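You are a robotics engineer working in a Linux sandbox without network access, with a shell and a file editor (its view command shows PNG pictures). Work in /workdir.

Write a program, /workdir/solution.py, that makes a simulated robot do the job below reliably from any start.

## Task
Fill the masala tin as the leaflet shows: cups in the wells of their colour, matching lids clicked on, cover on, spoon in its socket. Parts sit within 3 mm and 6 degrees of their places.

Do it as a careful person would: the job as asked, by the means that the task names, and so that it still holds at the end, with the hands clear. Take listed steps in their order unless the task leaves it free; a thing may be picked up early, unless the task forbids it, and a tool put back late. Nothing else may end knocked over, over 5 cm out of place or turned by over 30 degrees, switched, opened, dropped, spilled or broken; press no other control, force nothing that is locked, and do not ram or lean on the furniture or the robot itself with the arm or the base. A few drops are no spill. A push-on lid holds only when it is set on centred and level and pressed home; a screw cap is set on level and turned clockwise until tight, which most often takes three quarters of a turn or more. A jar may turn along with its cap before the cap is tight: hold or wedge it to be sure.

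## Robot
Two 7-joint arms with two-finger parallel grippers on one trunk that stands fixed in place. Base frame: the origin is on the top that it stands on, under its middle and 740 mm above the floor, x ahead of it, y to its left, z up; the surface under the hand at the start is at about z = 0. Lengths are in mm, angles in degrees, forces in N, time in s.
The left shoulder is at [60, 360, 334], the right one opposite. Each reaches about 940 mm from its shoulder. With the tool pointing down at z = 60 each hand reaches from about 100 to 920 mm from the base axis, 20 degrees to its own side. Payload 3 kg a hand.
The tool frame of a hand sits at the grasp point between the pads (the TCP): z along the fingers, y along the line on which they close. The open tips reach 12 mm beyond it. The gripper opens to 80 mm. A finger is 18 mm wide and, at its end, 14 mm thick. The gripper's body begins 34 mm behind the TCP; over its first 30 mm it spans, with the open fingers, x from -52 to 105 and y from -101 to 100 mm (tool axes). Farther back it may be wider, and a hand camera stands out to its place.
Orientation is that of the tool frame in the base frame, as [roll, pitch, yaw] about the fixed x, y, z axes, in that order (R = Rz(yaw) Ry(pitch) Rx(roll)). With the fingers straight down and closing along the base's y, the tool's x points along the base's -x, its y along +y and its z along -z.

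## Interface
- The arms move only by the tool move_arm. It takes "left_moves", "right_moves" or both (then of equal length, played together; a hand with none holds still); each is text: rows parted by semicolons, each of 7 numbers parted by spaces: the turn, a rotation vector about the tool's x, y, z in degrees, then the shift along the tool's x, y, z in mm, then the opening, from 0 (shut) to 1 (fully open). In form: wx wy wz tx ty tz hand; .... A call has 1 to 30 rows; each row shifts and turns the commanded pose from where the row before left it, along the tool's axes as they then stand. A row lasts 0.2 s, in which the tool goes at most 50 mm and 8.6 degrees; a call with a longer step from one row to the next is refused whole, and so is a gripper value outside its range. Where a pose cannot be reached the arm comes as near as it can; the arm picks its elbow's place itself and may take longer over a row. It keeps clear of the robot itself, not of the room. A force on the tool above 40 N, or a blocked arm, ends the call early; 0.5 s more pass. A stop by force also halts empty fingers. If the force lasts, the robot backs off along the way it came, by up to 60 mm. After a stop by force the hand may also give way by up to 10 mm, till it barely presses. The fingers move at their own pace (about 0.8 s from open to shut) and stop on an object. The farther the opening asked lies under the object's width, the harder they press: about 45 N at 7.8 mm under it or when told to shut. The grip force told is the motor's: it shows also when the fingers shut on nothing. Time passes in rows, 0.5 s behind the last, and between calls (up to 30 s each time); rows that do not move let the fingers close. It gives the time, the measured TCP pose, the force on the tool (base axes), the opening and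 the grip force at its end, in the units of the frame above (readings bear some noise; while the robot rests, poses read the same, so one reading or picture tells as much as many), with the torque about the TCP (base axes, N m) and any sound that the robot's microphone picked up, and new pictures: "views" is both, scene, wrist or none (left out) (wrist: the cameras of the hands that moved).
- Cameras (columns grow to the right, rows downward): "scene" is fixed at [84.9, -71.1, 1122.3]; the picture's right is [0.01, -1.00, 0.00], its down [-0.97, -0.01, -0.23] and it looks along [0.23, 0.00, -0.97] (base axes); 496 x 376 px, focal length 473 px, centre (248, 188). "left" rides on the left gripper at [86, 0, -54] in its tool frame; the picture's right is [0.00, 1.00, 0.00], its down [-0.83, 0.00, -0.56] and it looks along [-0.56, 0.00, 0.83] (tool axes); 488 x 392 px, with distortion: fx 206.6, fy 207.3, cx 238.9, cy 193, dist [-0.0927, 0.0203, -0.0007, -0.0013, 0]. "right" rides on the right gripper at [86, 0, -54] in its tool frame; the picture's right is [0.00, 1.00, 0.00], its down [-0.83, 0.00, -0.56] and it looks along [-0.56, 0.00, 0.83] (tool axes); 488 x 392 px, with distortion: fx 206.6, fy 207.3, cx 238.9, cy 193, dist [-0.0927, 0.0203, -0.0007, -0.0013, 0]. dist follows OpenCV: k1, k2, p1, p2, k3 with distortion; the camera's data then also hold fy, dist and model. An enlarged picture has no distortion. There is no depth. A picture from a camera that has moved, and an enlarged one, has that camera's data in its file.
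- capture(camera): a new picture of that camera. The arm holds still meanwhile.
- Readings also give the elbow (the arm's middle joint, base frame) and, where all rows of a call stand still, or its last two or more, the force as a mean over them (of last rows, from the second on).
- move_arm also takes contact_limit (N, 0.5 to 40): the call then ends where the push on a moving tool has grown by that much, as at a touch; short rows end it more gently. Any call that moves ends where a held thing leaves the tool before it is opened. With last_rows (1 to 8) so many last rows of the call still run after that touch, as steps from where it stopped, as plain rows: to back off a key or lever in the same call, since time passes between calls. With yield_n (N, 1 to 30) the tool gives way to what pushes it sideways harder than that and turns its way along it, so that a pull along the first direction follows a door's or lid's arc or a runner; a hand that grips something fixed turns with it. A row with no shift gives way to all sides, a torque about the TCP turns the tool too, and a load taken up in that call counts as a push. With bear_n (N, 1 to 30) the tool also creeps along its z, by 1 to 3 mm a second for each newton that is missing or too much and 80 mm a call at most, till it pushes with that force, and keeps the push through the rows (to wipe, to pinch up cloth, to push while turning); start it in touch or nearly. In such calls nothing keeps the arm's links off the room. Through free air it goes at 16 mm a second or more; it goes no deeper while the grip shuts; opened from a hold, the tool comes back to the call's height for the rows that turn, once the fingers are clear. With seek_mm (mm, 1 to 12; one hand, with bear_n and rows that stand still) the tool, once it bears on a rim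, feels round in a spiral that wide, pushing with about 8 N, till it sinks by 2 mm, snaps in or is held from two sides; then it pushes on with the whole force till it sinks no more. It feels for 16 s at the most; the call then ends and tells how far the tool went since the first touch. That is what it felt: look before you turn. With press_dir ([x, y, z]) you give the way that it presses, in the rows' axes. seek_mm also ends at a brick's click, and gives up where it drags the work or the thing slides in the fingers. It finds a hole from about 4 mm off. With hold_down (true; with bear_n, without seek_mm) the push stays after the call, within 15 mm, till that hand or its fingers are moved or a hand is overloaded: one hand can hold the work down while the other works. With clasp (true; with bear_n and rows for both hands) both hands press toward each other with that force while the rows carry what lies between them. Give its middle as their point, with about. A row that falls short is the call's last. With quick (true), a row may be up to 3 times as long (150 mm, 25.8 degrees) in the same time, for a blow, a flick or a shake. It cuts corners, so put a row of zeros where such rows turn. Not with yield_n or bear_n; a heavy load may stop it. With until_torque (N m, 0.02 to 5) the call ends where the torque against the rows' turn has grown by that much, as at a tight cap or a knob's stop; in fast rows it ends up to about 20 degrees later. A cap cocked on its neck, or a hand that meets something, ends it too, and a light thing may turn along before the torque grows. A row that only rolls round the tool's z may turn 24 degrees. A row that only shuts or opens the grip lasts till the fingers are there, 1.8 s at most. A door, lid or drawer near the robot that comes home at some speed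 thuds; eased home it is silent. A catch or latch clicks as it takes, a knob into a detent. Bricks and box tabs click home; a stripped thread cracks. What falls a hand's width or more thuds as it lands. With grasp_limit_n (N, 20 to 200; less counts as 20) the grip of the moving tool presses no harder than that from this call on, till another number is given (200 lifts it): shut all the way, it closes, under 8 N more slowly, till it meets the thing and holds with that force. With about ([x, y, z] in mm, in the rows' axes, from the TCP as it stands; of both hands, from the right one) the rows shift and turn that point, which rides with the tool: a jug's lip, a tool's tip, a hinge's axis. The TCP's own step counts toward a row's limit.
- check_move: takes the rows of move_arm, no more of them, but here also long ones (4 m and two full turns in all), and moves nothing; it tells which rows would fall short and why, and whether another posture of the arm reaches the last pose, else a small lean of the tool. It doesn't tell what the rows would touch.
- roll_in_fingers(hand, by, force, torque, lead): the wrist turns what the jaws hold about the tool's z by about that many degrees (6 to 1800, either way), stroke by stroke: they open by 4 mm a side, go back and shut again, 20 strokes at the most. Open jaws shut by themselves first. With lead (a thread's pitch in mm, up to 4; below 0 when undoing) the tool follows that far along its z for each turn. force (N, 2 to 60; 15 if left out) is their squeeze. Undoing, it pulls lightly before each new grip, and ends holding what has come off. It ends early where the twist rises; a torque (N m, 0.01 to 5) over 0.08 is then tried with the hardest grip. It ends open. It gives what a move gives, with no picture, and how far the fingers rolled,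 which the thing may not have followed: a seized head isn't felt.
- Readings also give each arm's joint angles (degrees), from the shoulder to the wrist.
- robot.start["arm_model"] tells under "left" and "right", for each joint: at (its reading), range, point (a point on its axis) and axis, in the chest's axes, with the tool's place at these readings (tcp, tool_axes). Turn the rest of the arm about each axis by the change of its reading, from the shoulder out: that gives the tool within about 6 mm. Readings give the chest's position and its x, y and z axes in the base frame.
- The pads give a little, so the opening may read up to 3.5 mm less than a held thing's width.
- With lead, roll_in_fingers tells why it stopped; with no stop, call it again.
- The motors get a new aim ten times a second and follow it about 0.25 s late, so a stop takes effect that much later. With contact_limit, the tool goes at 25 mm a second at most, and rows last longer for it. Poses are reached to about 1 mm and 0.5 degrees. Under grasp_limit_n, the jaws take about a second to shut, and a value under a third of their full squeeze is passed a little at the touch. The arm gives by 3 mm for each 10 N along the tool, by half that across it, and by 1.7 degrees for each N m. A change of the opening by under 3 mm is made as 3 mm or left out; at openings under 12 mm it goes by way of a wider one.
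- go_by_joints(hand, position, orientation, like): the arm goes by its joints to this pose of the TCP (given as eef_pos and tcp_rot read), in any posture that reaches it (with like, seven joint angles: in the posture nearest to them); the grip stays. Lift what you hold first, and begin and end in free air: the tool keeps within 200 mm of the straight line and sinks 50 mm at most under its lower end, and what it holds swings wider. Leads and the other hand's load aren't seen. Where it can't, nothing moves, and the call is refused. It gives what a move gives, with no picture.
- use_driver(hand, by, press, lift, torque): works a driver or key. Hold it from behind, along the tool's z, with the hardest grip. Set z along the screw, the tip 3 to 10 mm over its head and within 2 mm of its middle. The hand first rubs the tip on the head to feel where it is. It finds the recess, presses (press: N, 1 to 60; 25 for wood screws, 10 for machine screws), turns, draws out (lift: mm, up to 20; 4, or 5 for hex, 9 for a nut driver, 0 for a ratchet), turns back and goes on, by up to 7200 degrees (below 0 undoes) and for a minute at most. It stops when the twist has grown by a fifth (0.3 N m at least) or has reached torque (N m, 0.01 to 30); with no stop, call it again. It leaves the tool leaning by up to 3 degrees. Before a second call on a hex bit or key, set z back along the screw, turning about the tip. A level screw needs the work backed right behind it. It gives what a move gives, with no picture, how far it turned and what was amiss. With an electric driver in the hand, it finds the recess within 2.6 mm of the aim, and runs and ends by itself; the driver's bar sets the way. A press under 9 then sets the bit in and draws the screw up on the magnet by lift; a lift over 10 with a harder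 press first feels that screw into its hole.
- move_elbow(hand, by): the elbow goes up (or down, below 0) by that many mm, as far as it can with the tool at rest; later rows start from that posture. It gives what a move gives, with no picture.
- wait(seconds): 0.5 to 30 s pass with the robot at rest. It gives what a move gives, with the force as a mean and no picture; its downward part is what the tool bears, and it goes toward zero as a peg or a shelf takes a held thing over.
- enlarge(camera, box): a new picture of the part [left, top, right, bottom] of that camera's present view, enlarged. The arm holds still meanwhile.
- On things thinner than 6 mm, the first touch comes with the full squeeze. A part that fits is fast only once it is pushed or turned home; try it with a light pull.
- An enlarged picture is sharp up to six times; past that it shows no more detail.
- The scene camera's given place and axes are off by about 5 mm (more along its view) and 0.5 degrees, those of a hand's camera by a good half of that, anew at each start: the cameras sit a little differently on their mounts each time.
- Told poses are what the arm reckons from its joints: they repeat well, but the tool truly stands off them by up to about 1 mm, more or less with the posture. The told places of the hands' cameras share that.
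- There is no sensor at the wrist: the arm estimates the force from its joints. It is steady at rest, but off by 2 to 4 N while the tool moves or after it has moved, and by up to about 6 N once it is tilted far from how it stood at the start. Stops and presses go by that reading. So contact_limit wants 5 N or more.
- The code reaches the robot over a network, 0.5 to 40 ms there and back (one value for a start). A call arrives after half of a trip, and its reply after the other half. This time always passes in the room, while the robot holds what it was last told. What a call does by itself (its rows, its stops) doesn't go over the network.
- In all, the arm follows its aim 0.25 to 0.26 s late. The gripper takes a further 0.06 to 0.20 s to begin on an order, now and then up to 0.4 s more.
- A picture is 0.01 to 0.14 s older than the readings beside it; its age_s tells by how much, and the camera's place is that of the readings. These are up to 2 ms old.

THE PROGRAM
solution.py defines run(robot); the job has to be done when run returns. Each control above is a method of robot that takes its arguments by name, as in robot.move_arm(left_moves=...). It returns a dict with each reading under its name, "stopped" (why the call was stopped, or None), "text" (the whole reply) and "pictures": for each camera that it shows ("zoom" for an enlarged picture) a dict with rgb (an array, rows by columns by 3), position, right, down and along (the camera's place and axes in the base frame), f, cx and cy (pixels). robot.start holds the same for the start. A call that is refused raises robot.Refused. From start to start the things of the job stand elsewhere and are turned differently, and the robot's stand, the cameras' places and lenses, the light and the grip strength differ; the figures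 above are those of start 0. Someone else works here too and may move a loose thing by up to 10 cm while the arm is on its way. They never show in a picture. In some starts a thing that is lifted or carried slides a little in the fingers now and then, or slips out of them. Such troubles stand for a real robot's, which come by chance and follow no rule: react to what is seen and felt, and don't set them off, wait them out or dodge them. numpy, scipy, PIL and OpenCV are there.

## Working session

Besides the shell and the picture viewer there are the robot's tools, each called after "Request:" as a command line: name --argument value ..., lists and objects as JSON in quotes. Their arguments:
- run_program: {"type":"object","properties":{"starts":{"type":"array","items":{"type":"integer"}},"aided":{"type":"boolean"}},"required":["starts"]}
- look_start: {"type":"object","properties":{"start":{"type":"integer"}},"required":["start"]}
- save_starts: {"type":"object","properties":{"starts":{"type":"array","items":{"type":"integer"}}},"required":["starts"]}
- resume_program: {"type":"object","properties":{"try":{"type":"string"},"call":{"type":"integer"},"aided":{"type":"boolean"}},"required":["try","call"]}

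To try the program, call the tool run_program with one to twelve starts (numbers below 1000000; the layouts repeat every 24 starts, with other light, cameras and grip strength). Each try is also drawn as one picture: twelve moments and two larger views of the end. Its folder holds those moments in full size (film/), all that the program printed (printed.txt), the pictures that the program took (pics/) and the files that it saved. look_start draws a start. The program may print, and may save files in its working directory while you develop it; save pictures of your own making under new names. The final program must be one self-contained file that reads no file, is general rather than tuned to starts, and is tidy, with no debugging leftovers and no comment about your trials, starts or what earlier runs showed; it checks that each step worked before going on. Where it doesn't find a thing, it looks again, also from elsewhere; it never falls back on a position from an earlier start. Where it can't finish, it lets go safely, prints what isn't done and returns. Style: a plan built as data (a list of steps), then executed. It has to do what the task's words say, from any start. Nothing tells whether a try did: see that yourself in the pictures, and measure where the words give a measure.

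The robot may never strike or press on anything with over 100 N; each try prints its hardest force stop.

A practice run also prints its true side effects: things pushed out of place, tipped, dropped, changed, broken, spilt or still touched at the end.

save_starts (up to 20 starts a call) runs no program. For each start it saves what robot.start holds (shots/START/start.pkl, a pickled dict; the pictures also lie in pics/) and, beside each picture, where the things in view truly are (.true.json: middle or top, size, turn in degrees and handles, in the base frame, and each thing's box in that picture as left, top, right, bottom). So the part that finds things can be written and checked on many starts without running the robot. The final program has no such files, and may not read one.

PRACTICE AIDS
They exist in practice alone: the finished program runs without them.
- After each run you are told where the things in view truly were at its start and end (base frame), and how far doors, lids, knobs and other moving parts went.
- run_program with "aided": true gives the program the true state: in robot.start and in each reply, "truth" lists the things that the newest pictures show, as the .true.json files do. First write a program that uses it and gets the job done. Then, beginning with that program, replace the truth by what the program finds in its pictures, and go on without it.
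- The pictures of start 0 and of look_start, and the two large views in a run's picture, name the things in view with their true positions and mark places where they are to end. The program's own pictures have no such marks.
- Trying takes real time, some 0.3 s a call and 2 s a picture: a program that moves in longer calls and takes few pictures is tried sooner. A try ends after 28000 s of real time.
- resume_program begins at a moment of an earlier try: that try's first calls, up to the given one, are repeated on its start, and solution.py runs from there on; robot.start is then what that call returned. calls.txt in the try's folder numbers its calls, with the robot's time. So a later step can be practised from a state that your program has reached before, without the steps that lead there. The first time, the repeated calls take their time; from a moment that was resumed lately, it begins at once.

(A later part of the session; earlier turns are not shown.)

```bash
cd /workdir; cat src/40_plan.py
```

```text
# ------------------------------------------------------------------- planning

HOVER = 76.0                         # a hand looks at a thing from this far before taking it
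FREE_HEIGHT = 104.0                  # a TCP this high passes over all that stands on the table
PARK = np.array([330.0, 640.0, 320.0, 45.0, 0.0])
MIRROR = {"left": np.array([1, 1, 1, 1, 1]), "right": np.array([1, -1, 1, -1, 1])}
ALL_ROUND = np.arange(0, 360, 15)
LEANS = (0, 15, -15, 30, -30, 45, 55)
SPOON_LEAN = 45.0                    # taken at this lean, the spoon is upright at the opposite one


def backed(poses, distance):
    """The poses drawn back along the fingers, and no lower than the free height."""
    poses = poses - distance * np.concatenate([tool_axes(poses)[..., 2], np.zeros(poses.shape[:-1] + (2,))], -1)
    return raised(poses, np.maximum(FREE_HEIGHT - poses[..., 2], 0))


@dataclass
class Transfer:
    """One way to take a thing and bring it somewhere."""
    arm: Arm
    hold: Hold
    heading: float                   # the heading that the thing counts as having when it is taken
    posture: np.ndarray              # from which the hand looks at it and goes down to it
    way: np.ndarray                  # the hand's poses: lifted, on the way, over the goal, at the goal
    merit: float


class Planner:
    """Finds clear ways for one arm at a time, while the other is parked."""

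    def __init__(self, arms, bench):
        self.arms, self.bench = arms, bench
        self.parked = {arm: arm.chain.postures((PARK * MIRROR[arm.side])[None], PLAIN_STYLES)[0][0] for arm in arms}
        stops = np.array([(x, y, 300, heading, 0) for x, y in ((380, -40), (400, 250), (380, 560), (250, 680))
                          for heading in range(0, 360, 60)], float)
        self.stops = {arm: arm.chain.postures(stops * MIRROR[arm.side], PLAIN_STYLES[:1])[0] for arm in arms}
        self.styles, self.margin = PLAIN_STYLES, BODY_MARGIN
        self.failed = []             # arms and grasp poses that came to nothing

    def other(self, arm):
        return next(other for other in self.arms if other is not arm)

    def room(self, arm, *without, parked=True):
        other = self.other(arm)
        spheres = other.chain.spheres((self.parked[other] if parked else other.joints)[None], FULL_OPENING)
        return Room(np.vstack([POST_POLE, spheres[0][0], spheres[1][0]]), self.bench.columns(*without), self.bench.leaflet, self.margin)

    def route(self, arm, goal):
        """Postures through which the empty hand gets to this one, by up to two stops."""
        room, chain, stops = self.room(arm, parked=False), arm.chain, self.stops[arm]
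        needed = min(0, chain.slack(np.array([arm.joints, goal]), room, arm.opening).min() - 2)
        if chain.swing(arm.joints, goal, room, arm.opening)[0] > needed:
            return [goal]
        firsts = np.flatnonzero(chain.swing(arm.joints, stops, room, arm.opening) > needed)
        lasts = np.flatnonzero(chain.swing(goal, stops, room, arm.opening) > needed)
        pairs = sorted(product(firsts, lasts), key=lambda pair: np.abs(
            np.diff([arm.joints, *stops[list(pair)], goal], axis=0)).max(1).sum() + 60 * (pair[0] != pair[1]))
        for first, last in pairs[:40]:
            if first == last or chain.swing(stops[first], stops[last], room, arm.opening)[0] > 0:
                return [stops[i] for i in dict.fromkeys((first, last))] + [goal]
        raise Trouble(f"no clear way for the {arm.side} arm")

    def beeline(self, arm, goal):
        """Poses through which the empty hand slides to about this posture."""
        tool = arm.chain.forward(goal[None])[0]
        end = arm.unwound(pose_of(tool[:3, 3], tool[:3, :3]))
        ends = [end + (0, 0, 0, turn, 0) for turn in (0, -360, 360)]
        ways = np.array([[arm.pose, np.maximum((arm.pose + end) / 2, (x, -1e4, z, -1e4, -90)), end]
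                         for end in ends for x, z in ((0, 0), (300, 200), (400, 300))])
        joints, slack = arm.chain.sweep(arm.joints, ways, self.room(arm, parked=False), arm.opening)
        if slack.max() < -5:
            raise Trouble(f"no clear way for the {arm.side} arm")
        return ways[np.where(slack < -5, -np.inf, slack - np.abs(joints - goal).max(1) / 5).argmax(), 1:]

    def is_clear(self, arm, way, thing, opening):
        """The hand can slide through these poses, by what is known now."""
        room = replace(self.room(arm, thing), margin=0)
        return arm.chain.sweep(arm.joints, np.array([[arm.pose, *way]]), room, opening)[1][0] > -5

    def outlook(self, arm, poses):
        """The best clear posture at one of these poses, or None."""
        joints, which = arm.chain.postures(poses, PLAIN_STYLES)
        if not len(joints):
            return None
        slack = arm.chain.slack(joints, self.room(arm), FULL_OPENING)
        merit = np.where(slack > 0, np.minimum(slack, 12) - 0.5 * which - np.abs(joints[:, 2]) / 30, -np.inf)
        return joints[merit.argmax()] if slack.max() > 0 else None

    def grasps(self, arm, thing, hold, headings):
        """Clear ways down to the thing, the best first: headings, postures over it and at it, slack."""
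        poses = hold.hand(turned(thing.place, headings))
        fresh = [not any(arm is tried and length((pose - bad)[:3]) < 20 and abs(wrap(pose[3] - bad[3])) < 25
                         and abs(pose[4] - bad[4]) < 5 for tried, bad in self.failed) for pose in poses]
        poses, headings = poses[fresh], np.asarray(headings)[fresh]
        above, which = arm.chain.postures(backed(poses, HOVER), self.styles) if len(poses) else ([], [])
        if not len(which):
            return []
        room, opening = self.room(arm, thing), KINDS[thing.kind].opening
        at, slack = arm.chain.sweep(above, np.stack([backed(poses, HOVER), poses], 1)[which], room, opening)
        slack = np.minimum(slack, arm.chain.slack(above, room, opening))
        best = {which[i]: i for i in np.argsort(slack - np.abs(above[:, 2]) / 20) if slack[i] > 0}
        ease = np.abs(above[:, 6] - arm.chain.limits[6].mean()) / 25
        return [(headings[which[i]], above[i], at[i], slack[i]) for i in sorted(best.values(), key=lambda i: ease[i] - slack[i])]

    def carry(self, arm, thing, hold, joints, starts, goals):
        """For hands that hold the thing at the starts: the best way of each to one of the goals, and its merit."""
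        kind, chain = KINDS[thing.kind], arm.chain
        room, load = self.room(arm, thing), hold.load(thing)
        ends = hold.hand(goals)
        postures, which = chain.postures(ends, self.styles)
        good = np.unique(which[chain.slack(postures, room, kind.width + LOOSE) > 0]) if len(which) else []
        ways, merits = np.zeros((len(starts), 4, 5)), np.full(len(starts), -np.inf)
        if not len(good):
            return ways, merits
        # Each end at the heading that keeps the wrist within its turn, and for each start the least turns only.
        ends, goals = ends[good], goals[good]
        swing = bearing(ends[:, :2] - chain.base) - bearing(starts[:, None, :2] - chain.base)
        roll = (joints[:, 6, None] - chain.limits[6].mean()) * chain.sense
        turn = roll + wrap(swing) - wrap(roll + swing - (ends[:, 3] - starts[:, 3, None]))
        order = np.argsort(np.abs(turn), axis=1)
        order = order[:, np.unique(np.linspace(0, len(ends) - 1, 8).astype(int))]
        start, end = np.repeat(np.arange(len(starts)), order.shape[1]), order.ravel()
        last = ends[end]
        last[:, 3] = starts[start, 3] + turn[start, end]
        bottoms = np.array([hold.place(pose)[2] for pose in starts])
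        for rank, (height, bend) in enumerate(product(kind.heights, (None, 0.0, 0.6))):
            lifted = raised(starts[start], np.maximum(height - bottoms[start], 0))
            over = raised(last, height - goals[end, 2])
            between = (lifted + over) / 2
            if bend is not None:
                between = lifted + bend * (over - lifted)
                between[:, 0] = np.maximum(between[:, 0], 370)
            way = np.stack([starts[start], lifted, between, over, last], 1)
            moved, rising = chain.sweep(joints[start], way[:, :2], room, kind.width)
            moved, passing = chain.sweep(moved, way[:, 1:4], room, kind.width, load)
            live = np.flatnonzero(np.minimum(rising, passing) > 0)
            if len(live):
                slack = chain.sweep(moved[live], way[live, 3:], room, kind.width + LOOSE)[1]
                slack = np.min([slack, rising[live], passing[live]], 0)
                for i, merit in zip(live, np.where(slack > 0, slack - np.abs(turn[start, end][live]) / 40 - rank, -np.inf)):
                    if merit > merits[start[i]]:
                        ways[start[i]], merits[start[i]] = way[i, 1:], merit
            if merits.max() > 8 - rank:
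                break
        return ways, merits

    def transfer(self, thing, holds, goals):
        """The best way to bring the thing to one of the goals, or None; earlier holds are preferred."""
        headings = [thing.place[3]] if thing.kind == "spoon" else ALL_ROUND
        nearest = sorted(self.arms, key=lambda arm: length(thing.place[:2] - arm.chain.base))
        options = []
        for (rank, hold), arm in product(enumerate(holds), nearest):
            grasps = self.grasps(arm, thing, hold, headings)[:8]
            if grasps:
                heading, above, at, slack = map(np.array, zip(*grasps))
                ways, merits = self.carry(arm, thing, hold, at, hold.hand(turned(thing.place, heading)), goals)
                merits += 2 * np.minimum(slack, 15) - np.arange(len(slack)) / 2 - 3 * rank
                options += [Transfer(arm, hold, heading[i], above[i], ways[i], merits[i])
                            for i in np.flatnonzero(np.isfinite(merits))]
            if any(option.merit > 33 - 3 * rank for option in options):
                break
        return max(options, key=lambda option: option.merit, default=None)

    def homeward(self, thing):
        """The best way to bring the thing straight to where it belongs, or None."""
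        home, grip = self.bench.home(thing), np.array(KINDS[thing.kind].grip, float)
        hold = Hold(grip, 0, SPOON_LEAN if thing.kind == "spoon" else 0)
        return self.transfer(thing, [hold], turned(home, home[3] + ALL_ROUND))

    def spots(self, thing, serves):
        """What serves() makes of a few free spots on the table near the thing, some within each arm's reach."""
        grid = np.array(list(product(range(200, 620, 30), range(-600, 601, 30))), float)
        x, y, _, radius, _ = self.bench.columns(thing).T
        free = (np.hypot(grid[:, :1] - x, grid[:, 1:] - y) - radius).min(1)
        free = np.minimum(free, self.bench.leaflet.gap(np.column_stack([grid, 0 * grid])) - 40)
        free -= {"cover": COVER_RADIUS, "spoon": SPOON_LENGTH / 2}.get(thing.kind, CUP_RADIUS)
        reach = np.array([length(grid - arm.chain.base) for arm in self.arms])
        order = np.argsort(length(grid - thing.place[:2]) - 4 * np.minimum(free, 65))
        found, tried = [], []
        for handy in (reach < 640) & (reach.min(0) > 330) & (free > 24):
            enough, most = len(found) + 2, len(tried) + 7
            for spot in grid[order[handy[order]]]:
                if len(found) < enough and len(tried) < most and all(length(spot - other) > 70 for other in tried):
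                    tried.append(spot)
                    found += serves(spot)
        return found

    def resting_places(self, thing, spot):
        if thing.kind == "spoon":
            return np.array([np.r_[spot - SPOON_LENGTH / 2 * unit(turn), HANDLE_RADIUS, turn, 0] for turn in ALL_ROUND[::3]])
        return turned(np.r_[spot, 0, 0, 0], ALL_ROUND[::2])

    @contextmanager
    def supposing(self, **changes):
        """Plan with another bench, other styles or another margin for a while."""
        were = {name: getattr(self, name) for name in changes}
        vars(self).update(changes)
        try:
            yield
        finally:
            vars(self).update(were)

    def is_handy(self, thing):
        """It can be brought straight home from where it is, when its turn comes."""
        with self.supposing(bench=self.bench.finished() if thing.kind == "spoon" else self.bench):
            transfer = self.homeward(thing)
        return transfer is not None and transfer.merit > (20 if thing.kind == "spoon" else -np.inf)

    def aside(self, thing):
        """The best way to bring a thing that is awkward to take to a place where it is not, or None."""
        def serves(spot):
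            places = self.resting_places(thing, spot)
            tried = places if thing.kind == "spoon" else places[:1]
            good = [place for place in tried if self.is_handy(replace(thing, place=place))]
            return [np.array(good) if thing.kind == "spoon" else places] if good else []

        with self.supposing(bench=self.bench.without(thing)):
            goals = self.spots(thing, serves)
        grip = np.array(KINDS[thing.kind].grip, float)
        if thing.kind == "spoon":
            holds = [Hold(grip + (along, 0, 0), turn, lean) for lean in (0, 15, 30, 45) for along in (0, -30) for turn in (0, 180)]
        else:
            holds = [Hold(grip + (np.clip(lean / 5, -6, 6), 0, abs(lean) / 20), 0, lean) for lean in LEANS]
        for styles, margin in ((PLAIN_STYLES, BODY_MARGIN), (PLAIN_STYLES + ODD_STYLES, BODY_MARGIN - 10)):
            with self.supposing(styles=styles, margin=margin):
                transfer = goals and self.transfer(thing, holds, np.vstack(goals))
            if transfer:
                return transfer
        return None

    def put_away(self, arm):
        """A way on which the hand brings what it holds to a free spot on the table."""
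        thing = arm.held
        thing.place = arm.hold.place(arm.measured)
        goals = np.vstack(self.spots(thing, lambda spot: [self.resting_places(thing, spot)]))
        ways, merits = self.carry(arm, thing, arm.hold, arm.joints[None], arm.pose[None], goals)
        if not np.isfinite(merits[0]):
            raise Trouble(f"nowhere to put the {thing.name} down")
        return ways[0]
```

```bash
cd /workdir; cat src/50_view.py src/55_chart.py
```

```text
# ------------------------------------------------------- pictures and outlines

CLEAR_EDGE = 0.05                    # a step in tone that stands out of the grain


class View:
    """One picture of a hand's camera: where points fall in it, what hides them, and its edges."""

    def __init__(self, picture, arm, spheres):
        self.arm, self.spheres = arm, spheres
        self.size = np.array(picture["rgb"].shape[1::-1])
        self.told = np.array(picture["position"], float)
        self.axes = np.array([picture["right"], picture["down"], picture["along"]], float)
        self.focal = np.array([picture["f"], picture.get("fy", picture["f"])])
        self.centre = np.array([picture["cx"], picture["cy"]]) - 0.5
        self.lens = picture.get("dist", np.zeros(5))
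        # Tones are logarithms of the colours, so that an edge is as strong in the shade as in the light.
        self.tone = np.log(cv2.GaussianBlur(picture["rgb"].astype(np.float32), (0, 0), 0.7) + 18)
        self.cast, self.tensors = np.zeros(3), {}

    @property
    def eye(self):
        return self.told + self.arm.mount @ self.axes

    def project(self, points):
        """Pixels of points; those that the lens doesn't take in fall far outside the picture."""
        local = (points - self.eye) @ self.axes.T
        depth = np.maximum(local[..., 2], 1e-3)
        x, y = local[..., 0] / depth, local[..., 1] / depth
        k1, k2, p1, p2, _ = self.lens
        r2 = x * x + y * y
        gain = 1 + r2 * (k1 + k2 * r2)
        pixels = np.stack([x * gain + 2 * p1 * x * y + p2 * (r2 + 2 * x * x),
                           y * gain + 2 * p2 * x * y + p1 * (r2 + 2 * y * y)], -1) * self.focal + self.centre
        return np.where(r2[..., None] < 3.5, pixels, -1e3)

    def normals(self, points, tangents):
        """Pixels of an outline's points, and the outline's normals there."""
        pixels = self.project(points)
        along = self.project(points + 0.1 * tangents) - pixels
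        return pixels, along[..., ::-1] * (1, -1) / (length(along)[..., None] + 1e-9)

    def scale(self, point):
        """Pixels to the mm at this point."""
        return self.focal[0] / length(point - self.eye)

    def sees(self, points, tubes=(), leaflet=None):
        """Which points lie in the picture, hidden neither by the robot nor by tubes (x, y, bore, radius, bottom, top)."""
        pixels, rays = self.project(points), self.eye - points
        clear = np.all((pixels > 2) & (pixels < self.size - 3), -1)
        towards = self.eye - self.spheres[:, :3]
        share = np.clip(rays @ towards.T / (rays * rays).sum(-1)[..., None], 0, 1)
        missed = (towards * towards).sum(1) - share * (2 * rays @ towards.T - share * (rays * rays).sum(-1)[..., None])
        clear &= np.all(missed > self.spheres[:, 3] ** 2, -1)
        for x, y, bore, radius, bottom, top in tubes:
            low, high = (np.clip((z - points[..., 2]) / rays[..., 2], 0, 1)[..., None] for z in (bottom + 0.5, top - 0.5))
            first, last = (points[..., :2] - (x, y) + share * rays[..., :2] for share in (low, high))
            span = last - first
            nearest = first + span * np.clip(-(first * span).sum(-1) / ((span * span).sum(-1) + 1e-9), 0, 1)[..., None]
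            clear &= ((low == high)[..., 0] | (length(nearest) > radius - 0.7)
                      | (np.maximum(length(first), length(last)) < bore + 0.7))
        if leaflet is not None:
            for share in np.linspace(0, 0.7, 15):
                clear &= leaflet.gap(at_height(points + share * rays, 0)) > 8
        return clear

    def edginess(self, pixels, normals, blur):
        """How clearly an edge runs across these normals, from -1 (it runs along them) to 1."""
        if blur not in self.tensors:
            self.tensors[blur] = edge_field(self.tone, blur)
        field = sample(self.tensors[blur], pixels)
        return field[..., 0] * (normals[..., 0] ** 2 - normals[..., 1] ** 2) + field[..., 1] * 2 * normals.prod(-1)

    def nearest_edges(self, pixels, normals, reach):
        """How many pixels along each normal the likeliest edge lies, and how much to make of it."""
        steps = np.arange(-int(2 * reach) - 2, int(2 * reach) + 3) / 2
        profiles = sample(self.tone, pixels[:, None] + steps[:, None] * normals[:, None])
        slopes, steps = length(profiles[:, 4:] - profiles[:, :-4]), steps[2:-2]
        peaks = np.zeros_like(slopes)
        peaks[:, 1:-1] = slopes[:, 1:-1] * (slopes[:, 1:-1] >= np.maximum(slopes[:, 2:], slopes[:, :-2]))
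        peaks = peaks ** 2 / (peaks ** 2 + (3 * CLEAR_EDGE) ** 2) * (1 - (steps / (reach + 0.5)) ** 2) ** 2
        return steps[peaks.argmax(1)], peaks.max(1)

    def tones(self, points, tubes=(), leaflet=None):
        """The tones at those of the points that it sees."""
        points = points[self.sees(points, tubes, leaflet)]
        return sample(self.tone, self.project(points)) if len(points) else np.zeros((0, 3))

    def balance(self, tubes, leaflet):
        """Take the camera's cast and exposure out of the tones, by what the bare table looks like."""
        table = at_height(np.array(list(product(range(100, 600, 15), range(-600, 600, 15)))), 0)
        tones = self.tones(table[length(table - self.eye) < 2.5 * self.eye[2]], tubes, leaflet)
        self.cast = np.median(tones if len(tones) > 20 else self.tone.reshape(-1, 3), 0)
        self.tone -= self.cast


def sample(image, pixels):
    flat = pixels.reshape(-1, pixels.shape[-2], 2).astype(np.float32)
    return cv2.remap(image, flat, None, cv2.INTER_LINEAR, borderMode=cv2.BORDER_REPLICATE).reshape(*pixels.shape[:-1], -1)


def edge_field(tone, blur):
    """Edges as vectors at twice their normal's angle: near 1 long where they are clear, near 0 in grain."""
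    smooth = cv2.GaussianBlur(tone, (0, 0), blur)
    gx, gy = (cv2.Sobel(smooth, -1, *order, scale=blur / 8) for order in ((1, 0), (0, 1)))
    xx, yy, xy = (gx * gx).sum(-1), (gy * gy).sum(-1), (gx * gy).sum(-1)
    return np.dstack([xx - yy, 2 * xy]) / (xx + yy + CLEAR_EDGE ** 2)[..., None]


def circle(radius, z, centre=(0, 0), spacing=3.0):
    """Points (with their tangents beside them) round a level circle."""
    angles = np.linspace(0, 360, max(12, int(2 * np.pi * radius / spacing)), endpoint=False)
    return np.hstack([at_height(radius * unit(angles) + centre, z), at_height(unit(angles + 90), 0)])


def line(first, last, spacing=3.0):
    first, last = np.array(first, float), np.array(last, float)
    points = np.linspace(first, last, int(length(last - first) / spacing) + 2)
    return np.hstack([points, np.broadcast_to((last - first) / length(last - first), points.shape)])


def flanks(radius, first, last, eye):
    """The two edges of a rod between these points, as seen from the eye."""
    first, last = np.array(first, float), np.array(last, float)
    axis = (last - first) / length(last - first)
    towards = eye - first - (eye - first) @ axis * axis
    if length(towards) < 1.3 * radius:
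        return np.zeros((0, 6))
    near, towards = radius / length(towards), towards / length(towards)
    offsets = [radius * (near * towards + side * np.sqrt(1 - near ** 2) * np.cross(axis, towards)) for side in (-1, 1)]
    return np.vstack([line(first + offset, last + offset) for offset in offsets])


def halves(radius, z, eye, centre=(0, 0), spacing=3.0):
    """The part of a level circle that faces the eye, and the part that faces away."""
    points = circle(radius, z, centre, spacing)
    near = ((eye[:2] - points[:, :2]) * (points[:, :2] - centre)).sum(1) > 0
    return points[near], points[~near]


def outline_of(kind, eye):
    """The edges of a kind of thing that show from an eye at this point, both in the thing's axes."""
    if kind == "cup":
        parts = [circle(CUP_LIP, CUP_HEIGHT), circle(CUP_LIP - 1.5, CUP_HEIGHT - 1.3, spacing=5),
                 flanks(CUP_RADIUS, (0, 0, 3), (0, 0, CUP_HEIGHT - 3), eye), halves(CUP_RADIUS - 0.2, 0.3, eye)[0]]
    elif kind == "lid":
        top = circle(LID_RADIUS, LID_TOP)
        parts = [top[top[:, :2] @ unit(bearing(eye)) > -0.88 * LID_RADIUS], halves(LID_RADIUS - 0.2, LID_PLUG, eye, spacing=2)[0],
                 halves(LID_KNOB, LID_HEIGHT - 0.2, eye, spacing=2)[1], halves(LID_KNOB, LID_HEIGHT - 1.5, eye, spacing=2)[0]]
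    elif kind == "cover":
        parts = [circle(COVER_WINDOW, COVER_TOP + 0.2, spacing=6), circle(COVER_RADIUS - 1.2, COVER_TOP - 0.3, spacing=6),
                 halves(COVER_KNOB - 0.5, COVER_HEIGHT - 0.5, eye)[1]]
    elif kind == "spoon":
        bowl = circle(1, 0, spacing=0.25) * (BOWL_LENGTH / 2, BOWL_WIDTH / 2, 1, BOWL_LENGTH, BOWL_WIDTH, 1)
        bowl[:, 3:] /= length(bowl[:, 3:])[:, None]
        parts = [flanks(HANDLE_RADIUS, (2, 0, 0), (SPOON_LENGTH - BOWL_LENGTH - 4, 0, 0), eye), line((0, -3, 0), (0, 3, 0), 2),
                 bowl[bowl[:, 0] > -0.45 * BOWL_LENGTH] + (SPOON_LENGTH - BOWL_LENGTH / 2, 0, 0, 0, 0, 0)]
    elif kind == "socket":
        parts = [circle(radius, SOCKET_TOP, (SOCKET_ARM, 0), 2) for radius in (SOCKET_RADIUS, SOCKET_BORE)]
    else:
        parts = [outline_of("socket", eye)] + [circle(radius, RIM_TOP, spacing=6) for radius in (RIM_RADIUS, RIM_BORE)]
        parts += [circle(WELL_RADIUS, WELL_TOP, centre, 4) for centre in WELLS]
        parts += [halves(LABEL_RADIUS, WELL_FLOOR + 0.5, eye, centre, 4)[1] for centre in WELLS]
    return np.vstack(parts)


def patches_of(thing, eye):
    """Patches (points in the thing's axes) whose colour tells the thing, each with the tone that it should have."""
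    if thing.kind == "lid":
        return [(np.vstack([ring(radius, LID_TOP, 16) for radius in (15, 20)]), PAINTS[thing.spice][0])]
    if thing.kind == "cup":
        wall = np.vstack([ring(CUP_RADIUS, z, 24) for z in (14, 22, 30, 36)])
        facing = (wall[:, :2] * (eye - wall)[:, :2]).sum(1) > 0.2 * CUP_RADIUS * length(eye - wall)
        return list(zip((wall[facing], np.vstack([ring(radius, CUP_HEIGHT, 10) for radius in (5, 11)])), PAINTS[thing.spice][1:]))
    if thing.kind == "spoon":
        return [(line((5, y, z), (65, y, z))[:, :3], tone) for y, z, tone in ((0, 4, WOOD), (-20, -6, 0), (20, -6, 0))]
    return []


def tone_gap(seen, expected):
    """How unlike two tones are; light and shade count for little."""
    gap = np.asarray(seen) - expected
    return length(gap - 0.7 * gap.mean(-1, keepdims=True))


def placed(outline, places):
    """An outline's points and tangents in the base frame, for a place or a batch of places."""
    axes = np.swapaxes(thing_axes(places), -1, -2)
    return outline[:, :3] @ axes + places[..., None, :3], outline[:, 3:] @ axes


class Sight:
    """The edges of a thing at about this place that some views should show, and their fit to the pictures."""

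    def __init__(self, views, kind, place, tubes=(), leaflet=None):
        self.place, self.parts, self.share = np.array(place, float), [], 0.0
        self.hiding = tubes, leaflet
        for view in views:
            outline = outline_of(kind, (view.eye - place[:3]) @ thing_axes(place))
            points = placed(outline, place)[0]
            shown = view.sees(points, tubes, leaflet)
            self.share = max(self.share, shown.mean())
            if shown.sum() > 8:
                self.parts.append((view, outline[shown], view.scale(points[shown].mean(0))))
        self.lever = np.r_[1, 1, 1, 2 * [np.radians(np.sqrt((outline[:, :3] ** 2).sum(1).mean()))]]

    def match(self, places, step=0.0):
        """How well the edges lie on the pictures' at these places (which are step mm apart), up to 1."""
        total, count = np.zeros(places.shape[:-1]), 0
        for view, outline, scale in self.parts:
            blur = 2 ** (np.round(2 * np.log2(max(1, 0.6 * step * scale))) / 2)
            outline = outline[::1 + len(outline) // 90] if step else outline
            total += view.edginess(*view.normals(*placed(outline, places)), blur).sum(-1)
            count += len(outline)
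        return total / max(count, 1)

    @property
    def score(self):
        return float(self.match(self.place))

    def misfit(self, thing):
        """How far the colours here are from the thing's."""
        axes, gaps = thing_axes(self.place), []
        for patch in zip(*[patches_of(thing, (view.eye - self.place[:3]) @ axes) for view, _, _ in self.parts]):
            tones = np.vstack([view.tones(self.place[:3] + points @ axes.T, *self.hiding)
                               for (view, _, _), (points, _) in zip(self.parts, patch)])
            if len(tones) > 4:
                gaps.append(tone_gap(np.median(tones, 0), patch[0][1]))
        return max(gaps, default=1.0 if thing.spice else 0.0)

    def search(self, span):
        """Go to the best place within this span of each of its five numbers, from coarse to fine."""
        span = np.array(span, float)
        extents = (2 * span * self.lever)[span > 0]
        step = max(1.5, (extents.prod() / 2500) ** (1 / len(extents)))
        counts = 2 * np.ceil(span * self.lever / step).astype(int) + 1
        places = self.place + np.array(list(product(*map(np.linspace, -span, span, counts))))
        around = np.array(list(product(*[(-1, 0, 1) if free else (0,) for free in span]))) / self.lever
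        while True:
            places = places[np.argsort(-self.match(places, step))[:600 // len(around) // 4 + 4]]
            if step <= 1.5:
                self.place = places[0]
                return self
            step /= 2
            places = (places[:, None] + step * around).reshape(-1, 5)

    def refine(self, spread):
        """Pull the edges onto those near them; spread tells how far each number of the place may be off."""
        guess, spread = self.place, np.array(spread, float)
        for reach in (2.2, 1.6, 1.2, 0.9, 0.7, 0.6):
            stiffness, pull = np.eye(5), (guess - self.place) / (spread + 1e-9)
            for view, outline, scale in self.parts:
                pixels, normals = view.normals(*placed(outline, self.place))
                offsets, weights = view.nearest_edges(pixels, normals, max(reach * scale, 1.5))
                nudged = view.project(placed(outline, self.place + 0.05 * np.eye(5))[0])
                rates = ((nudged - pixels) * normals).sum(-1).T / (0.05 * scale) * spread
                weighted = rates.T * weights * min(scale, 2.5) ** 2 / 2
                stiffness, pull = stiffness + weighted @ rates, pull + weighted @ offsets / scale
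            self.place = self.place + np.linalg.solve(stiffness, pull) * spread
        return self


# ------------------------------------------------------ the table from above

CELL = 2.0
CHART = np.stack(np.meshgrid(np.arange(-60, 740, CELL), np.arange(-700, 700, CELL), indexing="ij"), -1)
STEEPEST = 1.9                       # how far out a camera is heeded, for each mm of its height


def stamp(points, values):
    """A kernel with these values at these points (mm from its middle)."""
    reach = int(np.abs(points).max() / CELL) + 3
    kernel = np.zeros((2 * reach + 1, 2 * reach + 1), np.float32)
    np.add.at(kernel, tuple(np.rint(points / CELL).astype(int).T + reach), values)
    return cv2.GaussianBlur(kernel, (0, 0), 0.5)


def correlate(image, points, values):
    return cv2.filter2D(image, -1, stamp(points, values), borderType=cv2.BORDER_CONSTANT)


class Chart:
    """What some views show together on level planes; an edge that lies in a plane falls on the same cells in all."""

    def __init__(self, views, tubes=(), leaflet=None):
        self.views, self.tubes, self.leaflet = views, tubes, leaflet
        self.levels = {}

    def layers(self, z):
        """For each view, its tones on this plane and where it sees the plane."""
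        coarse = at_height(CHART[2::5, 2::5], z)
        for view in self.views:
            seen = length(coarse[..., :2] - view.eye[:2]) < STEEPEST * (view.eye[2] - z)
            seen[seen] = view.sees(coarse[seen], self.tubes, self.leaflet)
            seen = cv2.resize(seen.astype(np.float32), None, fx=5, fy=5) > 0.7
            pixels = np.zeros(CHART.shape, np.float32)
            near = maximum_filter(seen, 9)
            pixels[near] = view.project(at_height(CHART[near], z))
            yield sample(view.tone, pixels), seen

    def level(self, z):
        """The views' mean edge field on this plane, and where any of them sees it."""
        if z not in self.levels:
            total, count = np.zeros(CHART.shape, np.float32), np.zeros(CHART.shape[:2], np.float32)
            for tones, seen in self.layers(z):
                total += edge_field(tones, 1.0) * seen[..., None]
                count += seen
            self.levels[z] = total / np.maximum(count, 1)[..., None], np.minimum(count, 1)
        return self.levels[z]

    def bareness(self):
        """1 where some view shows the bare table's colour, -1 where none does, 0 where none looks."""
        bare = np.full(CHART.shape[:2], -1, np.float32)
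        for tones, seen in self.layers(0):
            tinge = length(tones - tones.mean(-1, keepdims=True))
            bare = np.where(seen, np.maximum(bare, np.exp(-(tinge / 0.15) ** 2)), bare)
        return np.where(bare < 0, 0, 2 * bare - 1).astype(np.float32)

    def scores(self, edges, heading):
        """How well level edges match when they are laid at each cell."""
        points, tangents = placed(edges, np.array([0, 0, 0, heading, 0.0]))
        total = seen = 0
        for z in np.unique(edges[:, 2]):
            field, shown = self.level(z)
            at = points[edges[:, 2] == z, :2]
            angles = 2 * (bearing(tangents[edges[:, 2] == z]) + 90)
            total += correlate(field[..., 1], at, unit(angles)[:, 1]) - correlate(field[..., 0], at, unit(angles)[:, 0])
            seen += correlate(shown, at, 1)
        return total / np.maximum(seen, 0.7 * len(edges))


def peaks(scores, headings, least, most):
    """The places at which scores(heading) is highest, the best first."""
    best, facing = np.zeros((2, *CHART.shape[:2]))
    for heading in headings:
        score = scores(heading)
        facing[score > best] = heading
        best = np.maximum(best, score)
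    cells = map(tuple, np.argwhere((best == maximum_filter(best, 13)) & (best > least)))
    return [np.r_[CHART[cell], 0, facing[cell], 0] for cell in sorted(cells, key=lambda cell: -best[cell])[:most]]
```

```bash
cd /workdir; cat src/60_eyes.py src/70_job.py
```

```text
# ------------------------------------------------------------- finding things

# Level edges by which each kind of thing is first picked out on a chart.
MARKS = {
    "tin": np.vstack([circle((RIM_RADIUS + RIM_BORE) / 2, RIM_TOP, spacing=1), circle(WELL_RADIUS, WELL_TOP, spacing=0.5)]),
    "cover": np.vstack([circle(radius, COVER_TOP, spacing=1) for radius in (COVER_WINDOW, COVER_RADIUS - 1)]),
    "cup": circle(CUP_LIP, CUP_HEIGHT, spacing=1),
    "lid": np.vstack([circle(LID_RADIUS, LID_TOP - 2, spacing=1), circle(LID_KNOB, LID_HEIGHT, spacing=1)]),
    "spoon": outline_of("spoon", np.array([50, 0, 1e5])) * (1, 1, 0, 1, 1, 0) + (0, 0, HANDLE_RADIUS, 0, 0, 0),
}
SURE, DOUBTFUL, WRONG_COLOUR = 0.45, 0.35, 0.36      # for a Sight's score and misfit


class Eyes:
    """Takes pictures with the hands' cameras, and keeps the bench up to date from them."""

    def __init__(self, arms, bench):
        self.arms, self.bench = arms, bench

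    def look(self, arm, box=None):
        reply = arm.call("capture", camera=arm.side) if box is None else arm.call("enlarge", camera=arm.side, box=box)
        picture = reply["pictures"][arm.side if box is None else "zoom"]
        pads = [(x, side * (arm.width / 2 + y), z, 6) for side, x, y, z in product((-1, 1), (-5, 5), (6, 13), (7.5, 0, -7))]
        hand = np.vstack([hand_spheres(arm.width), pads])
        hand[:, :3] = hand[:, :3] @ arm.axes.T + arm.measured[:3]
        spheres = [POST_FOOT, POST_POLE, hand]
        for each in self.arms:
            links, grip = each.chain.spheres(each.joints[None], each.width)
            spheres += [links[0]] if each is arm else [links[0], grip[0]]
        spheres = np.vstack(spheres)
        view = View(picture, arm, spheres[length(spheres[:, :3] - picture["position"]) > spheres[:, 3] + 15])
        if arm.held:
            arm.held.place = arm.hold.place(arm.measured)
        if box is None:
            view.balance(self.bench.tubes(), None)
        return view

    def look_closely(self, arm, point, zoom=2.2):
        """A picture, and an enlarged one about this point."""
        wide = self.look(arm)
        half = wide.size / (2 * zoom)
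        middle = np.clip(wide.project(point), half, wide.size - half)
        close = self.look(arm, [int(edge) for edge in np.r_[middle - half, middle + half]])
        close.tone -= wide.cast
        return [wide, close]

    def sight(self, views, thing, place=None, kind=None):
        return Sight(views, kind or thing.kind, thing.place if place is None else place, self.bench.tubes(thing), self.bench.leaflet)

    def find_leaflet(self, views):
        """It hides a strip of the table as wide as itself."""
        bare, half = Chart(views).bareness(), LEAFLET_WIDTH / 2
        points = np.array(list(product(np.arange(-half - 29, half + 30, CELL), np.arange(-59, 30, CELL))))
        hidden = (np.abs(points[:, 0]) < half) & (points[:, 1] < 0)
        weights = np.where(hidden, -0.5 / hidden.sum(), 0.5 / (~hidden).sum())
        found = peaks(lambda heading: correlate(bare, points @ [unit(heading), unit(heading + 90)], weights),
                      np.arange(60, 120, 1.5), 0.5, 1)
        if not found:
            raise Trouble("the leaflet wasn't seen")
        self.bench.leaflet = Leaflet(found[0][:2], found[0][3], half + 8)

    def candidates(self, views, thing, most, z=0):
        """Sights of what may be a thing of this kind standing at this height, away from the known things."""
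        chart, marks = Chart(views, self.bench.tubes(thing), self.bench.leaflet), MARKS[thing.kind] + (0, 0, z, 0, 0, 0)
        spoon = thing.kind == "spoon"
        for place in peaks(lambda heading: chart.scores(marks, heading), range(0, 360, 8) if spoon else (0,), 0.25, most):
            sight = self.sight(views, thing, raised(place, z + HANDLE_RADIUS * spoon))
            turn = {"spoon": 8, "tin": 30}.get(thing.kind, 0)
            sight = self.sight(views, thing, sight.search((7, 7, 0, turn, 0)).place).refine((5, 5, 0, turn, 0))
            if sight.share > 0.55 and sight.score > (DOUBTFUL if spoon else SURE) and self.is_free(thing, sight.place):
                yield sight

    def is_free(self, thing, place):
        """No thing that is known takes up this place."""
        x, y, _, radius, _ = np.array(Thing(thing.kind, place=place).columns()).T
        return not any(np.any(np.hypot(x - there[0], y - there[1]) < radius + there[3] - 12)
                       for other in self.bench.known(thing) if not other.lost
                       for there in other.columns() if there[4] > place[2] + 8)

    def find(self, views, kinds=("cover", "tin", "cup", "lid", "spoon")):
        """Give each lost thing that these views show its place; tells whether none is lost any more."""
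        for kind in kinds:
            lost = [thing for thing in self.bench.lost() if thing.kind == kind]
            if not lost:
                continue
            were = [thing.place for thing in lost]
            for thing in lost:
                thing.place = None
            sights = list(self.candidates(views, lost[0], len(lost) + 9))
            for thing, place in zip(lost, were):
                thing.place = place
            misfits = np.array([[sight.misfit(thing) for sight in sights] for thing in lost])
            for i, j in zip(*linear_sum_assignment(np.minimum(misfits, 0.6) - [sight.score for sight in sights])):
                if misfits[i, j] < WRONG_COLOUR:
                    lost[i].place, lost[i].lost = sights[j].place, False
        return not self.bench.lost()

    def calibrate(self, arm, views):
        """Seen from several sides the tin has to stand in one place, which tells how the arm's camera is mounted."""
        sights = [self.sight([view], self.bench.tin).search((9, 9, 9, 4, 0)).refine((10, 10, 10, 5, 0)) for view in views]
        good = [(view, sight) for view, sight in zip(views, sights) if sight.score > DOUBTFUL]
        if len(good) >= 3:
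            rates = np.vstack([np.column_stack([-view.axes.T, np.eye(3)[:, :2]]) for view, _ in good])
            seen = np.hstack([sight.place[:3] for _, sight in good])
            solution = np.linalg.lstsq(rates, seen, rcond=None)[0]
            if np.abs(rates @ solution - seen).max() < 2:
                arm.mount = arm.mount + solution[:3]
                self.bench.set_tin(np.r_[solution[3:], 0, np.median([sight.place[3] for _, sight in good]), 0])
                return
        self.bench.tin.lost = True
        raise Trouble("the tin isn't where it was")

    def find_socket(self, views):
        """The wells repeat every sixth of a turn; the socket tells which way the tin faces."""
        tin = self.bench.tin
        self.bench.set_tin(max(turned(tin.place, tin.place[3] + np.arange(0, 360, 60)),
                               key=lambda place: self.sight(views, tin, place, "socket").search((3, 3, 0, 0, 0)).score))

    def read_wells(self, views):
        """Tell each spice's well by the colour of its label."""
        tin, label = self.bench.tin.place, np.vstack([ring(radius, WELL_FLOOR, 12) for radius in (8, 14)])
        tones = [np.median(np.vstack([view.tones(tin[:3] + (label + (*well, 0)) @ thing_axes(tin).T) for view in views]), 0)
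                 for well in WELLS]
        gaps = [[tone_gap(tone, paints[0]) for tone in tones] for paints in PAINTS.values()]
        self.bench.wells = dict(zip(PAINTS, WELLS[linear_sum_assignment(gaps)[1]]))

    def confirm(self, views, thing, span=8):
        """Look for a thing about where it should be, and note its exact place; tells whether it is there."""
        turn = {"spoon": 8, "tin": 4}.get(thing.kind, 0)
        sight = self.sight(views, thing).search((span, span, 0, turn, 0)).refine((5, 5, 0, turn, 0))
        thing.lost = sight.score < (DOUBTFUL if turn else SURE) or sight.misfit(thing) > WRONG_COLOUR + 0.2
        if not thing.lost:
            thing.place = sight.place
            self.bench.set_tin(self.bench.tin.place)
        return not thing.lost

    def review(self, views, target):
        """Make sure of a thing that is to be taken, and of the loose things in plain view round it."""
        eye = views[0].eye
        for thing in self.bench.known(self.bench.tin):
            plain = (not thing.home and length((thing.place - target.place)[:2]) < 170
                     and length(thing.place[:2] - eye[:2]) < 1.2 * eye[2] and self.sight(views, thing).share > 0.85)
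            if thing is target or plain:
                self.confirm(views, thing)
        if self.bench.lost():
            moved = ", ".join(thing.name for thing in self.bench.lost())
            self.find(views[:1])
            raise Trouble(f"not where it was: {moved}")

    def in_hand(self, views, arm):
        """See how the thing sits in the fingers: as it was taken, unless it has clearly slid."""
        thing = arm.held
        taken = Sight(views, thing.kind, thing.place).search((4, 4, 0, 0, 0)).refine((3, 3, 0.5, 0, 0.7))
        slid = Sight(views, thing.kind, thing.place).search((10, 10, 10, 0, 16)).refine((3, 3, 3, 0, 5))
        sight = slid if slid.score > taken.score + 0.07 else taken
        if sight.score < DOUBTFUL - 0.05:
            raise Trouble(f"the {thing.name} sits badly in the fingers")
        thing.place = sight.place
        arm.hold = Hold.between(thing.place, arm.measured)


# -------------------------------------------------------------------- the job

# Rounds of places to look at the table from, for the left hand: x, y, z, the headings that will do, pitch.
SURVEYS = [
    [(410, 130, 340, (0,), 0), (410, 130, 340, (0,), 34), (410, 480, 340, (0,), 34)],
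    [(x, y, 260, (180, 135, 225, 90, 270, 0), 0) for x, y in ((250, 100), (250, 600), (480, 350), (480, 0))],
    [(x, y, 200, (270, 90, 315, 45, 180, 0), 15) for x, y in ((200, 50), (350, 300), (450, 560), (200, 620), (450, 100))],
]
TOUCH = 8.0                          # N at which a careful descent ends
ATTEMPTS = 8


class Job:
    """The steps of the plan, and the moves that they are made of."""

    def __init__(self, robot):
        self.arms = [Arm(robot, side) for side in SIDES]
        self.bench = Bench()
        self.planner = Planner(self.arms, self.bench)
        self.eyes = Eyes(self.arms, self.bench)

    # ---- getting about with an empty hand

    def travel(self, arm, goal):
        for posture in self.planner.route(arm, goal):
            try:
                arm.swing(posture)
            except Refusal:
                arm.slide(*self.planner.beeline(arm, posture))

    def park(self, arm):
        if np.abs(arm.joints - self.planner.parked[arm]).max() > 10:
            self.travel(arm, self.planner.parked[arm])

    def go(self, arm, posture):
        self.park(self.planner.other(arm))
        self.travel(arm, posture)

    def peek(self, arm, poses):
        """A list with a view from one of these poses; it is empty if none can be reached."""
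        posture = self.planner.outlook(arm, np.array(poses, float))
        if posture is None:
            return []
        self.go(arm, posture)
        return [self.eyes.look(arm)]

    def survey(self, stations):
        views = []
        for arm in self.arms:
            self.park(self.planner.other(arm))
            arm.fingers(FULL_OPENING)
            for x, y, z, headings, pitch in stations:
                views += self.peek(arm, [(x, y, z, heading, pitch) * MIRROR[arm.side] for heading in headings])
        return views

    def look_round(self, arm, point, headings=(0, 90, 180, 270), height=130):
        """Views of a point from these sides."""
        return [view for heading in headings for view in self.peek(
            arm, [(*(point[:2] - 20 * unit(heading + turn)), height + rise, heading + turn, 0)
                  for rise in (0, 50, 100) for turn in (0, 20, -20)])]

    def find_lost(self, views=()):
        """Look for what is lost in these views, then from more and more places."""
        if self.eyes.find(views) if views else not self.bench.lost():
            return
        for stations in SURVEYS:
            if self.eyes.find(self.survey(stations)):
                return
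        raise Trouble(f"not found: {', '.join(thing.name for thing in self.bench.lost())}")

    # ---- taking and leaving things

    def take(self, thing, transfer):
        """Look at the thing from close by, grip it and lift it; gives the rest of the way."""
        arm, hold, kind = transfer.arm, transfer.hold, KINDS[thing.kind]
        self.planner.failed.append((arm, hold.hand(turned(thing.place, [transfer.heading]))[0]))
        self.park(self.planner.other(arm))
        arm.fingers(kind.opening)
        self.go(arm, transfer.posture)
        self.eyes.review(self.eyes.look_closely(arm, thing.middle, kind.zoom), thing)

        place = thing.place if thing.kind == "spoon" else turned(thing.place, [transfer.heading])[0]
        grasp, way = arm.unwound(hold.hand(place)), arm.unwound(transfer.way)
        way[0, [0, 1, 3]] = grasp[[0, 1, 3]]
        descent = [backed(grasp, HOVER), grasp]
        if not self.planner.is_clear(arm, descent, thing, kind.opening) or not arm.in_reach([*descent, *way[:-1]]):
            raise Trouble(f"no room to take the {thing.name} that way")
        arm.slide(descent[0])
        arm.way_out = descent[0]
        if arm.slide(grasp, touch=TOUCH):
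            thing.lost = True
            raise Trouble(f"the hand met something over the {thing.name}")
        arm.fingers(0)
        if abs(arm.width - kind.width) > 3:
            thing.lost = True
            arm.fingers(kind.opening)
            raise Trouble(f"the {thing.name} wasn't between the fingers")
        self.planner.failed.pop()
        arm.held, arm.hold, arm.way_out = thing, Hold.between(place, arm.measured), None
        arm.hold.offset[1] = 0
        arm.slide(way[0], shift=25)
        return way[1:]

    def let_go(self, arm):
        thing, arm.held = arm.held, None
        thing.place = arm.hold.place(arm.measured)
        arm.way_out = backed(arm.pose, 0 if thing.place[4] > -45 else 50)
        arm.way_out[2] = max(arm.way_out[2], arm.pose[2] + 30)
        arm.fingers(KINDS[thing.kind].width + LOOSE)
        arm.withdraw()

    def set_down(self, arm, way):
        """Bring what the hand holds along the way to its end, and leave it on the table there."""
        thing, goal = arm.held, way[-1]
        arm.slide(*way[:-1])
        arm.slide(raised(goal, 16), shift=20)
        if not arm.slide(raised(goal, -5), shift=3, touch=6) or arm.measured[2] > goal[2] + 11:
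            raise Trouble(f"the {thing.name} didn't come to rest on the table")
        self.let_go(arm)
        thing.place[[2, 4]] = HANDLE_RADIUS * (thing.kind == "spoon"), 0

    def shift_aside(self, thing):
        transfer = self.planner.aside(thing)
        if transfer is None:
            self.planner.failed.clear()
            raise Trouble(f"no way to take the {thing.name}")
        self.set_down(transfer.arm, self.take(thing, transfer))

    # ---- seating things

    def aim(self, arm):
        """With the thing held over its seat, look at both; gives the hand's pose that seats it."""
        thing, tin = arm.held, self.bench.tin
        heading = arm.hold.place(arm.measured)[3]
        seat = raised(self.bench.home(thing), KINDS[thing.kind].entry)
        views = self.eyes.look_closely(arm, (seat[:3] + arm.hold.place(arm.measured)[:3]) / 2, min(2.2, KINDS[thing.kind].zoom))
        self.eyes.in_hand(views, arm)
        if not self.eyes.confirm(views, tin):
            raise Trouble("the tin isn't where it was")
        goal = turned(self.bench.home(thing), [heading])[0]
        if thing.kind == "lid":
            cup = self.bench.things[f"{thing.spice} cup"]
            sight = self.eyes.sight(views, cup).search((3, 3, 0, 0, 0)).refine((2, 2, 1, 0, 0))
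            goal[:2] = (goal[:2] + sight.place[:2]) / 2
        elif thing.kind == "spoon":
            goal[:2] += self.eyes.sight(views, tin, kind="socket").refine((2, 2, 0, 0, 0)).place[:2] - tin.place[:2]
        return arm.hold.hand(goal)

    def lower_in(self, arm, goal):
        """Bring the held thing down into its seat, feeling for it if need be; tells whether it went home."""
        kind = arm.held.kind
        entry, lid = KINDS[kind].entry, kind == "lid"
        arm.slide(np.r_[goal[:2], arm.pose[2], goal[3:]], raised(goal, entry + 12), shift=20)
        arm.slide(raised(goal, entry + 4), shift=10)
        arm.snapped = False
        arm.slide(raised(goal, -3), shift=2.5, touch=TOUCH)
        if arm.measured[2] > goal[2] + 3:
            arm.press(28 if lid else 12, seek=5)
        for force in (28, 34):
            if lid and not arm.snapped and arm.measured[2] < goal[2] + 3:
                arm.press(force)
        return arm.snapped if lid else arm.measured[2] < goal[2] + 1.8

    def is_home(self, views, thing):
        sight = self.eyes.sight(views, thing).search((3, 3, 0, 0, 0)).refine((2, 2, 0, 0, 0))
        return sight.score > DOUBTFUL and length((sight.place - thing.place)[:2]) < 3

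    # ---- the steps

    def draw_back(self):
        for arm in self.arms:
            arm.slide(np.array([min(arm.pose[0], 440), arm.pose[1], 340, 0, 0]))

    def study(self):
        """Find the leaflet and the tin, calibrate both cameras on the tin, then find all the parts."""
        views = self.survey(SURVEYS[0])
        self.eyes.find_leaflet(views)
        self.eyes.find(views, ("cover", "tin"))
        if self.bench.tin.lost:
            raise Trouble("the tin wasn't found")
        close = []
        for arm in self.arms:
            sides = self.look_round(arm, self.bench.tin.place)
            self.eyes.calibrate(arm, sides)
            close += sides
        self.eyes.find_socket(close)
        self.eyes.read_wells(close)
        self.bench.things["cover"].lost = True
        self.find_lost(views + close[::2])

    def lay_ready(self, name):
        """Lay a thing where it can still be taken when the tin is full."""
        thing = self.bench.things[name]
        self.find_lost()
        if not self.planner.is_handy(thing):
            self.shift_aside(thing)

    def seat(self, name):
        thing = self.bench.things[name]
        self.find_lost()
        for _ in range(3):
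            transfer = self.planner.homeward(thing)
            if transfer:
                break
            self.shift_aside(thing)
        else:
            raise Trouble(f"no way to bring the {name} home")
        arm = transfer.arm
        arm.slide(*self.take(thing, transfer)[:-1])
        for _ in range(3):
            goal = self.aim(arm)
            if self.lower_in(arm, goal):
                break
            arm.slide(raised(goal, KINDS[thing.kind].heights[0] - self.bench.home(thing)[2]), shift=10)
        else:
            raise Trouble(f"the {name} wouldn't go home")
        self.let_go(arm)
        if thing.kind == "spoon":
            self.spoon_heading = thing.place[3]
        thing.home = True
        self.bench.set_tin(self.bench.tin.place)
        if thing.kind != "spoon":
            views = [self.eyes.look(arm)]
            if not (self.eyes.confirm(views, self.bench.tin, 12) and self.is_home(views, thing)):
                thing.home, thing.lost = False, True
                raise Trouble(f"the {name} doesn't sit right")

    def clear_away(self):
        for arm in self.arms:
            self.park(arm)

    # ---- when a step has failed

    def recover(self):
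        """Leave both hands empty and in free air."""
        for arm in self.arms:
            if arm.held and abs(arm.width - KINDS[arm.held.kind].width) > 5:
                arm.held.place, arm.held.lost, arm.held = None, True, None
                arm.way_out = raised(arm.pose, max(10, 150 - arm.pose[2]))
            elif arm.held:
                self.set_down(arm, self.planner.put_away(arm))
            arm.withdraw()


LEAFLET_CUPS = ("masala", "fennel", "chilli", "turmeric", "coriander", "cumin", "mustard")
LEAFLET_LIDS = ("fennel", "chilli", "turmeric", "masala", "coriander", "cumin", "mustard")

PLAN = [
    ("draw the hands back", Job.draw_back),
    ("find the parts", Job.study),
    ("lay the spoon ready", Job.lay_ready, "spoon"),
    *((f"{spice} cup into its well", Job.seat, f"{spice} cup") for spice in LEAFLET_CUPS),
    *((f"{spice} lid onto its cup", Job.seat, f"{spice} lid") for spice in LEAFLET_LIDS),
    ("cover onto the tin", Job.seat, "cover"),
    ("spoon into its socket", Job.seat, "spoon"),
    ("hands clear", Job.clear_away),
]


def attempt(job, title, step, *arguments):
    """Do a step, trying again after trouble; tells whether it got done."""
    for _ in range(ATTEMPTS):
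        try:
            job.recover()
            step(job, *arguments)
            return True
        except Trouble as trouble:
            print(f"{title}: {trouble}")
    return False


def run(robot):
    job = Job(robot)
    for done, step in enumerate(PLAN):
        if not attempt(job, *step):
            attempt(job, "hands clear", Job.clear_away)
            print("Not done:", "; ".join(title for title, *_ in PLAN[done:]))
            return
    print("The masala tin is filled and closed.")
```

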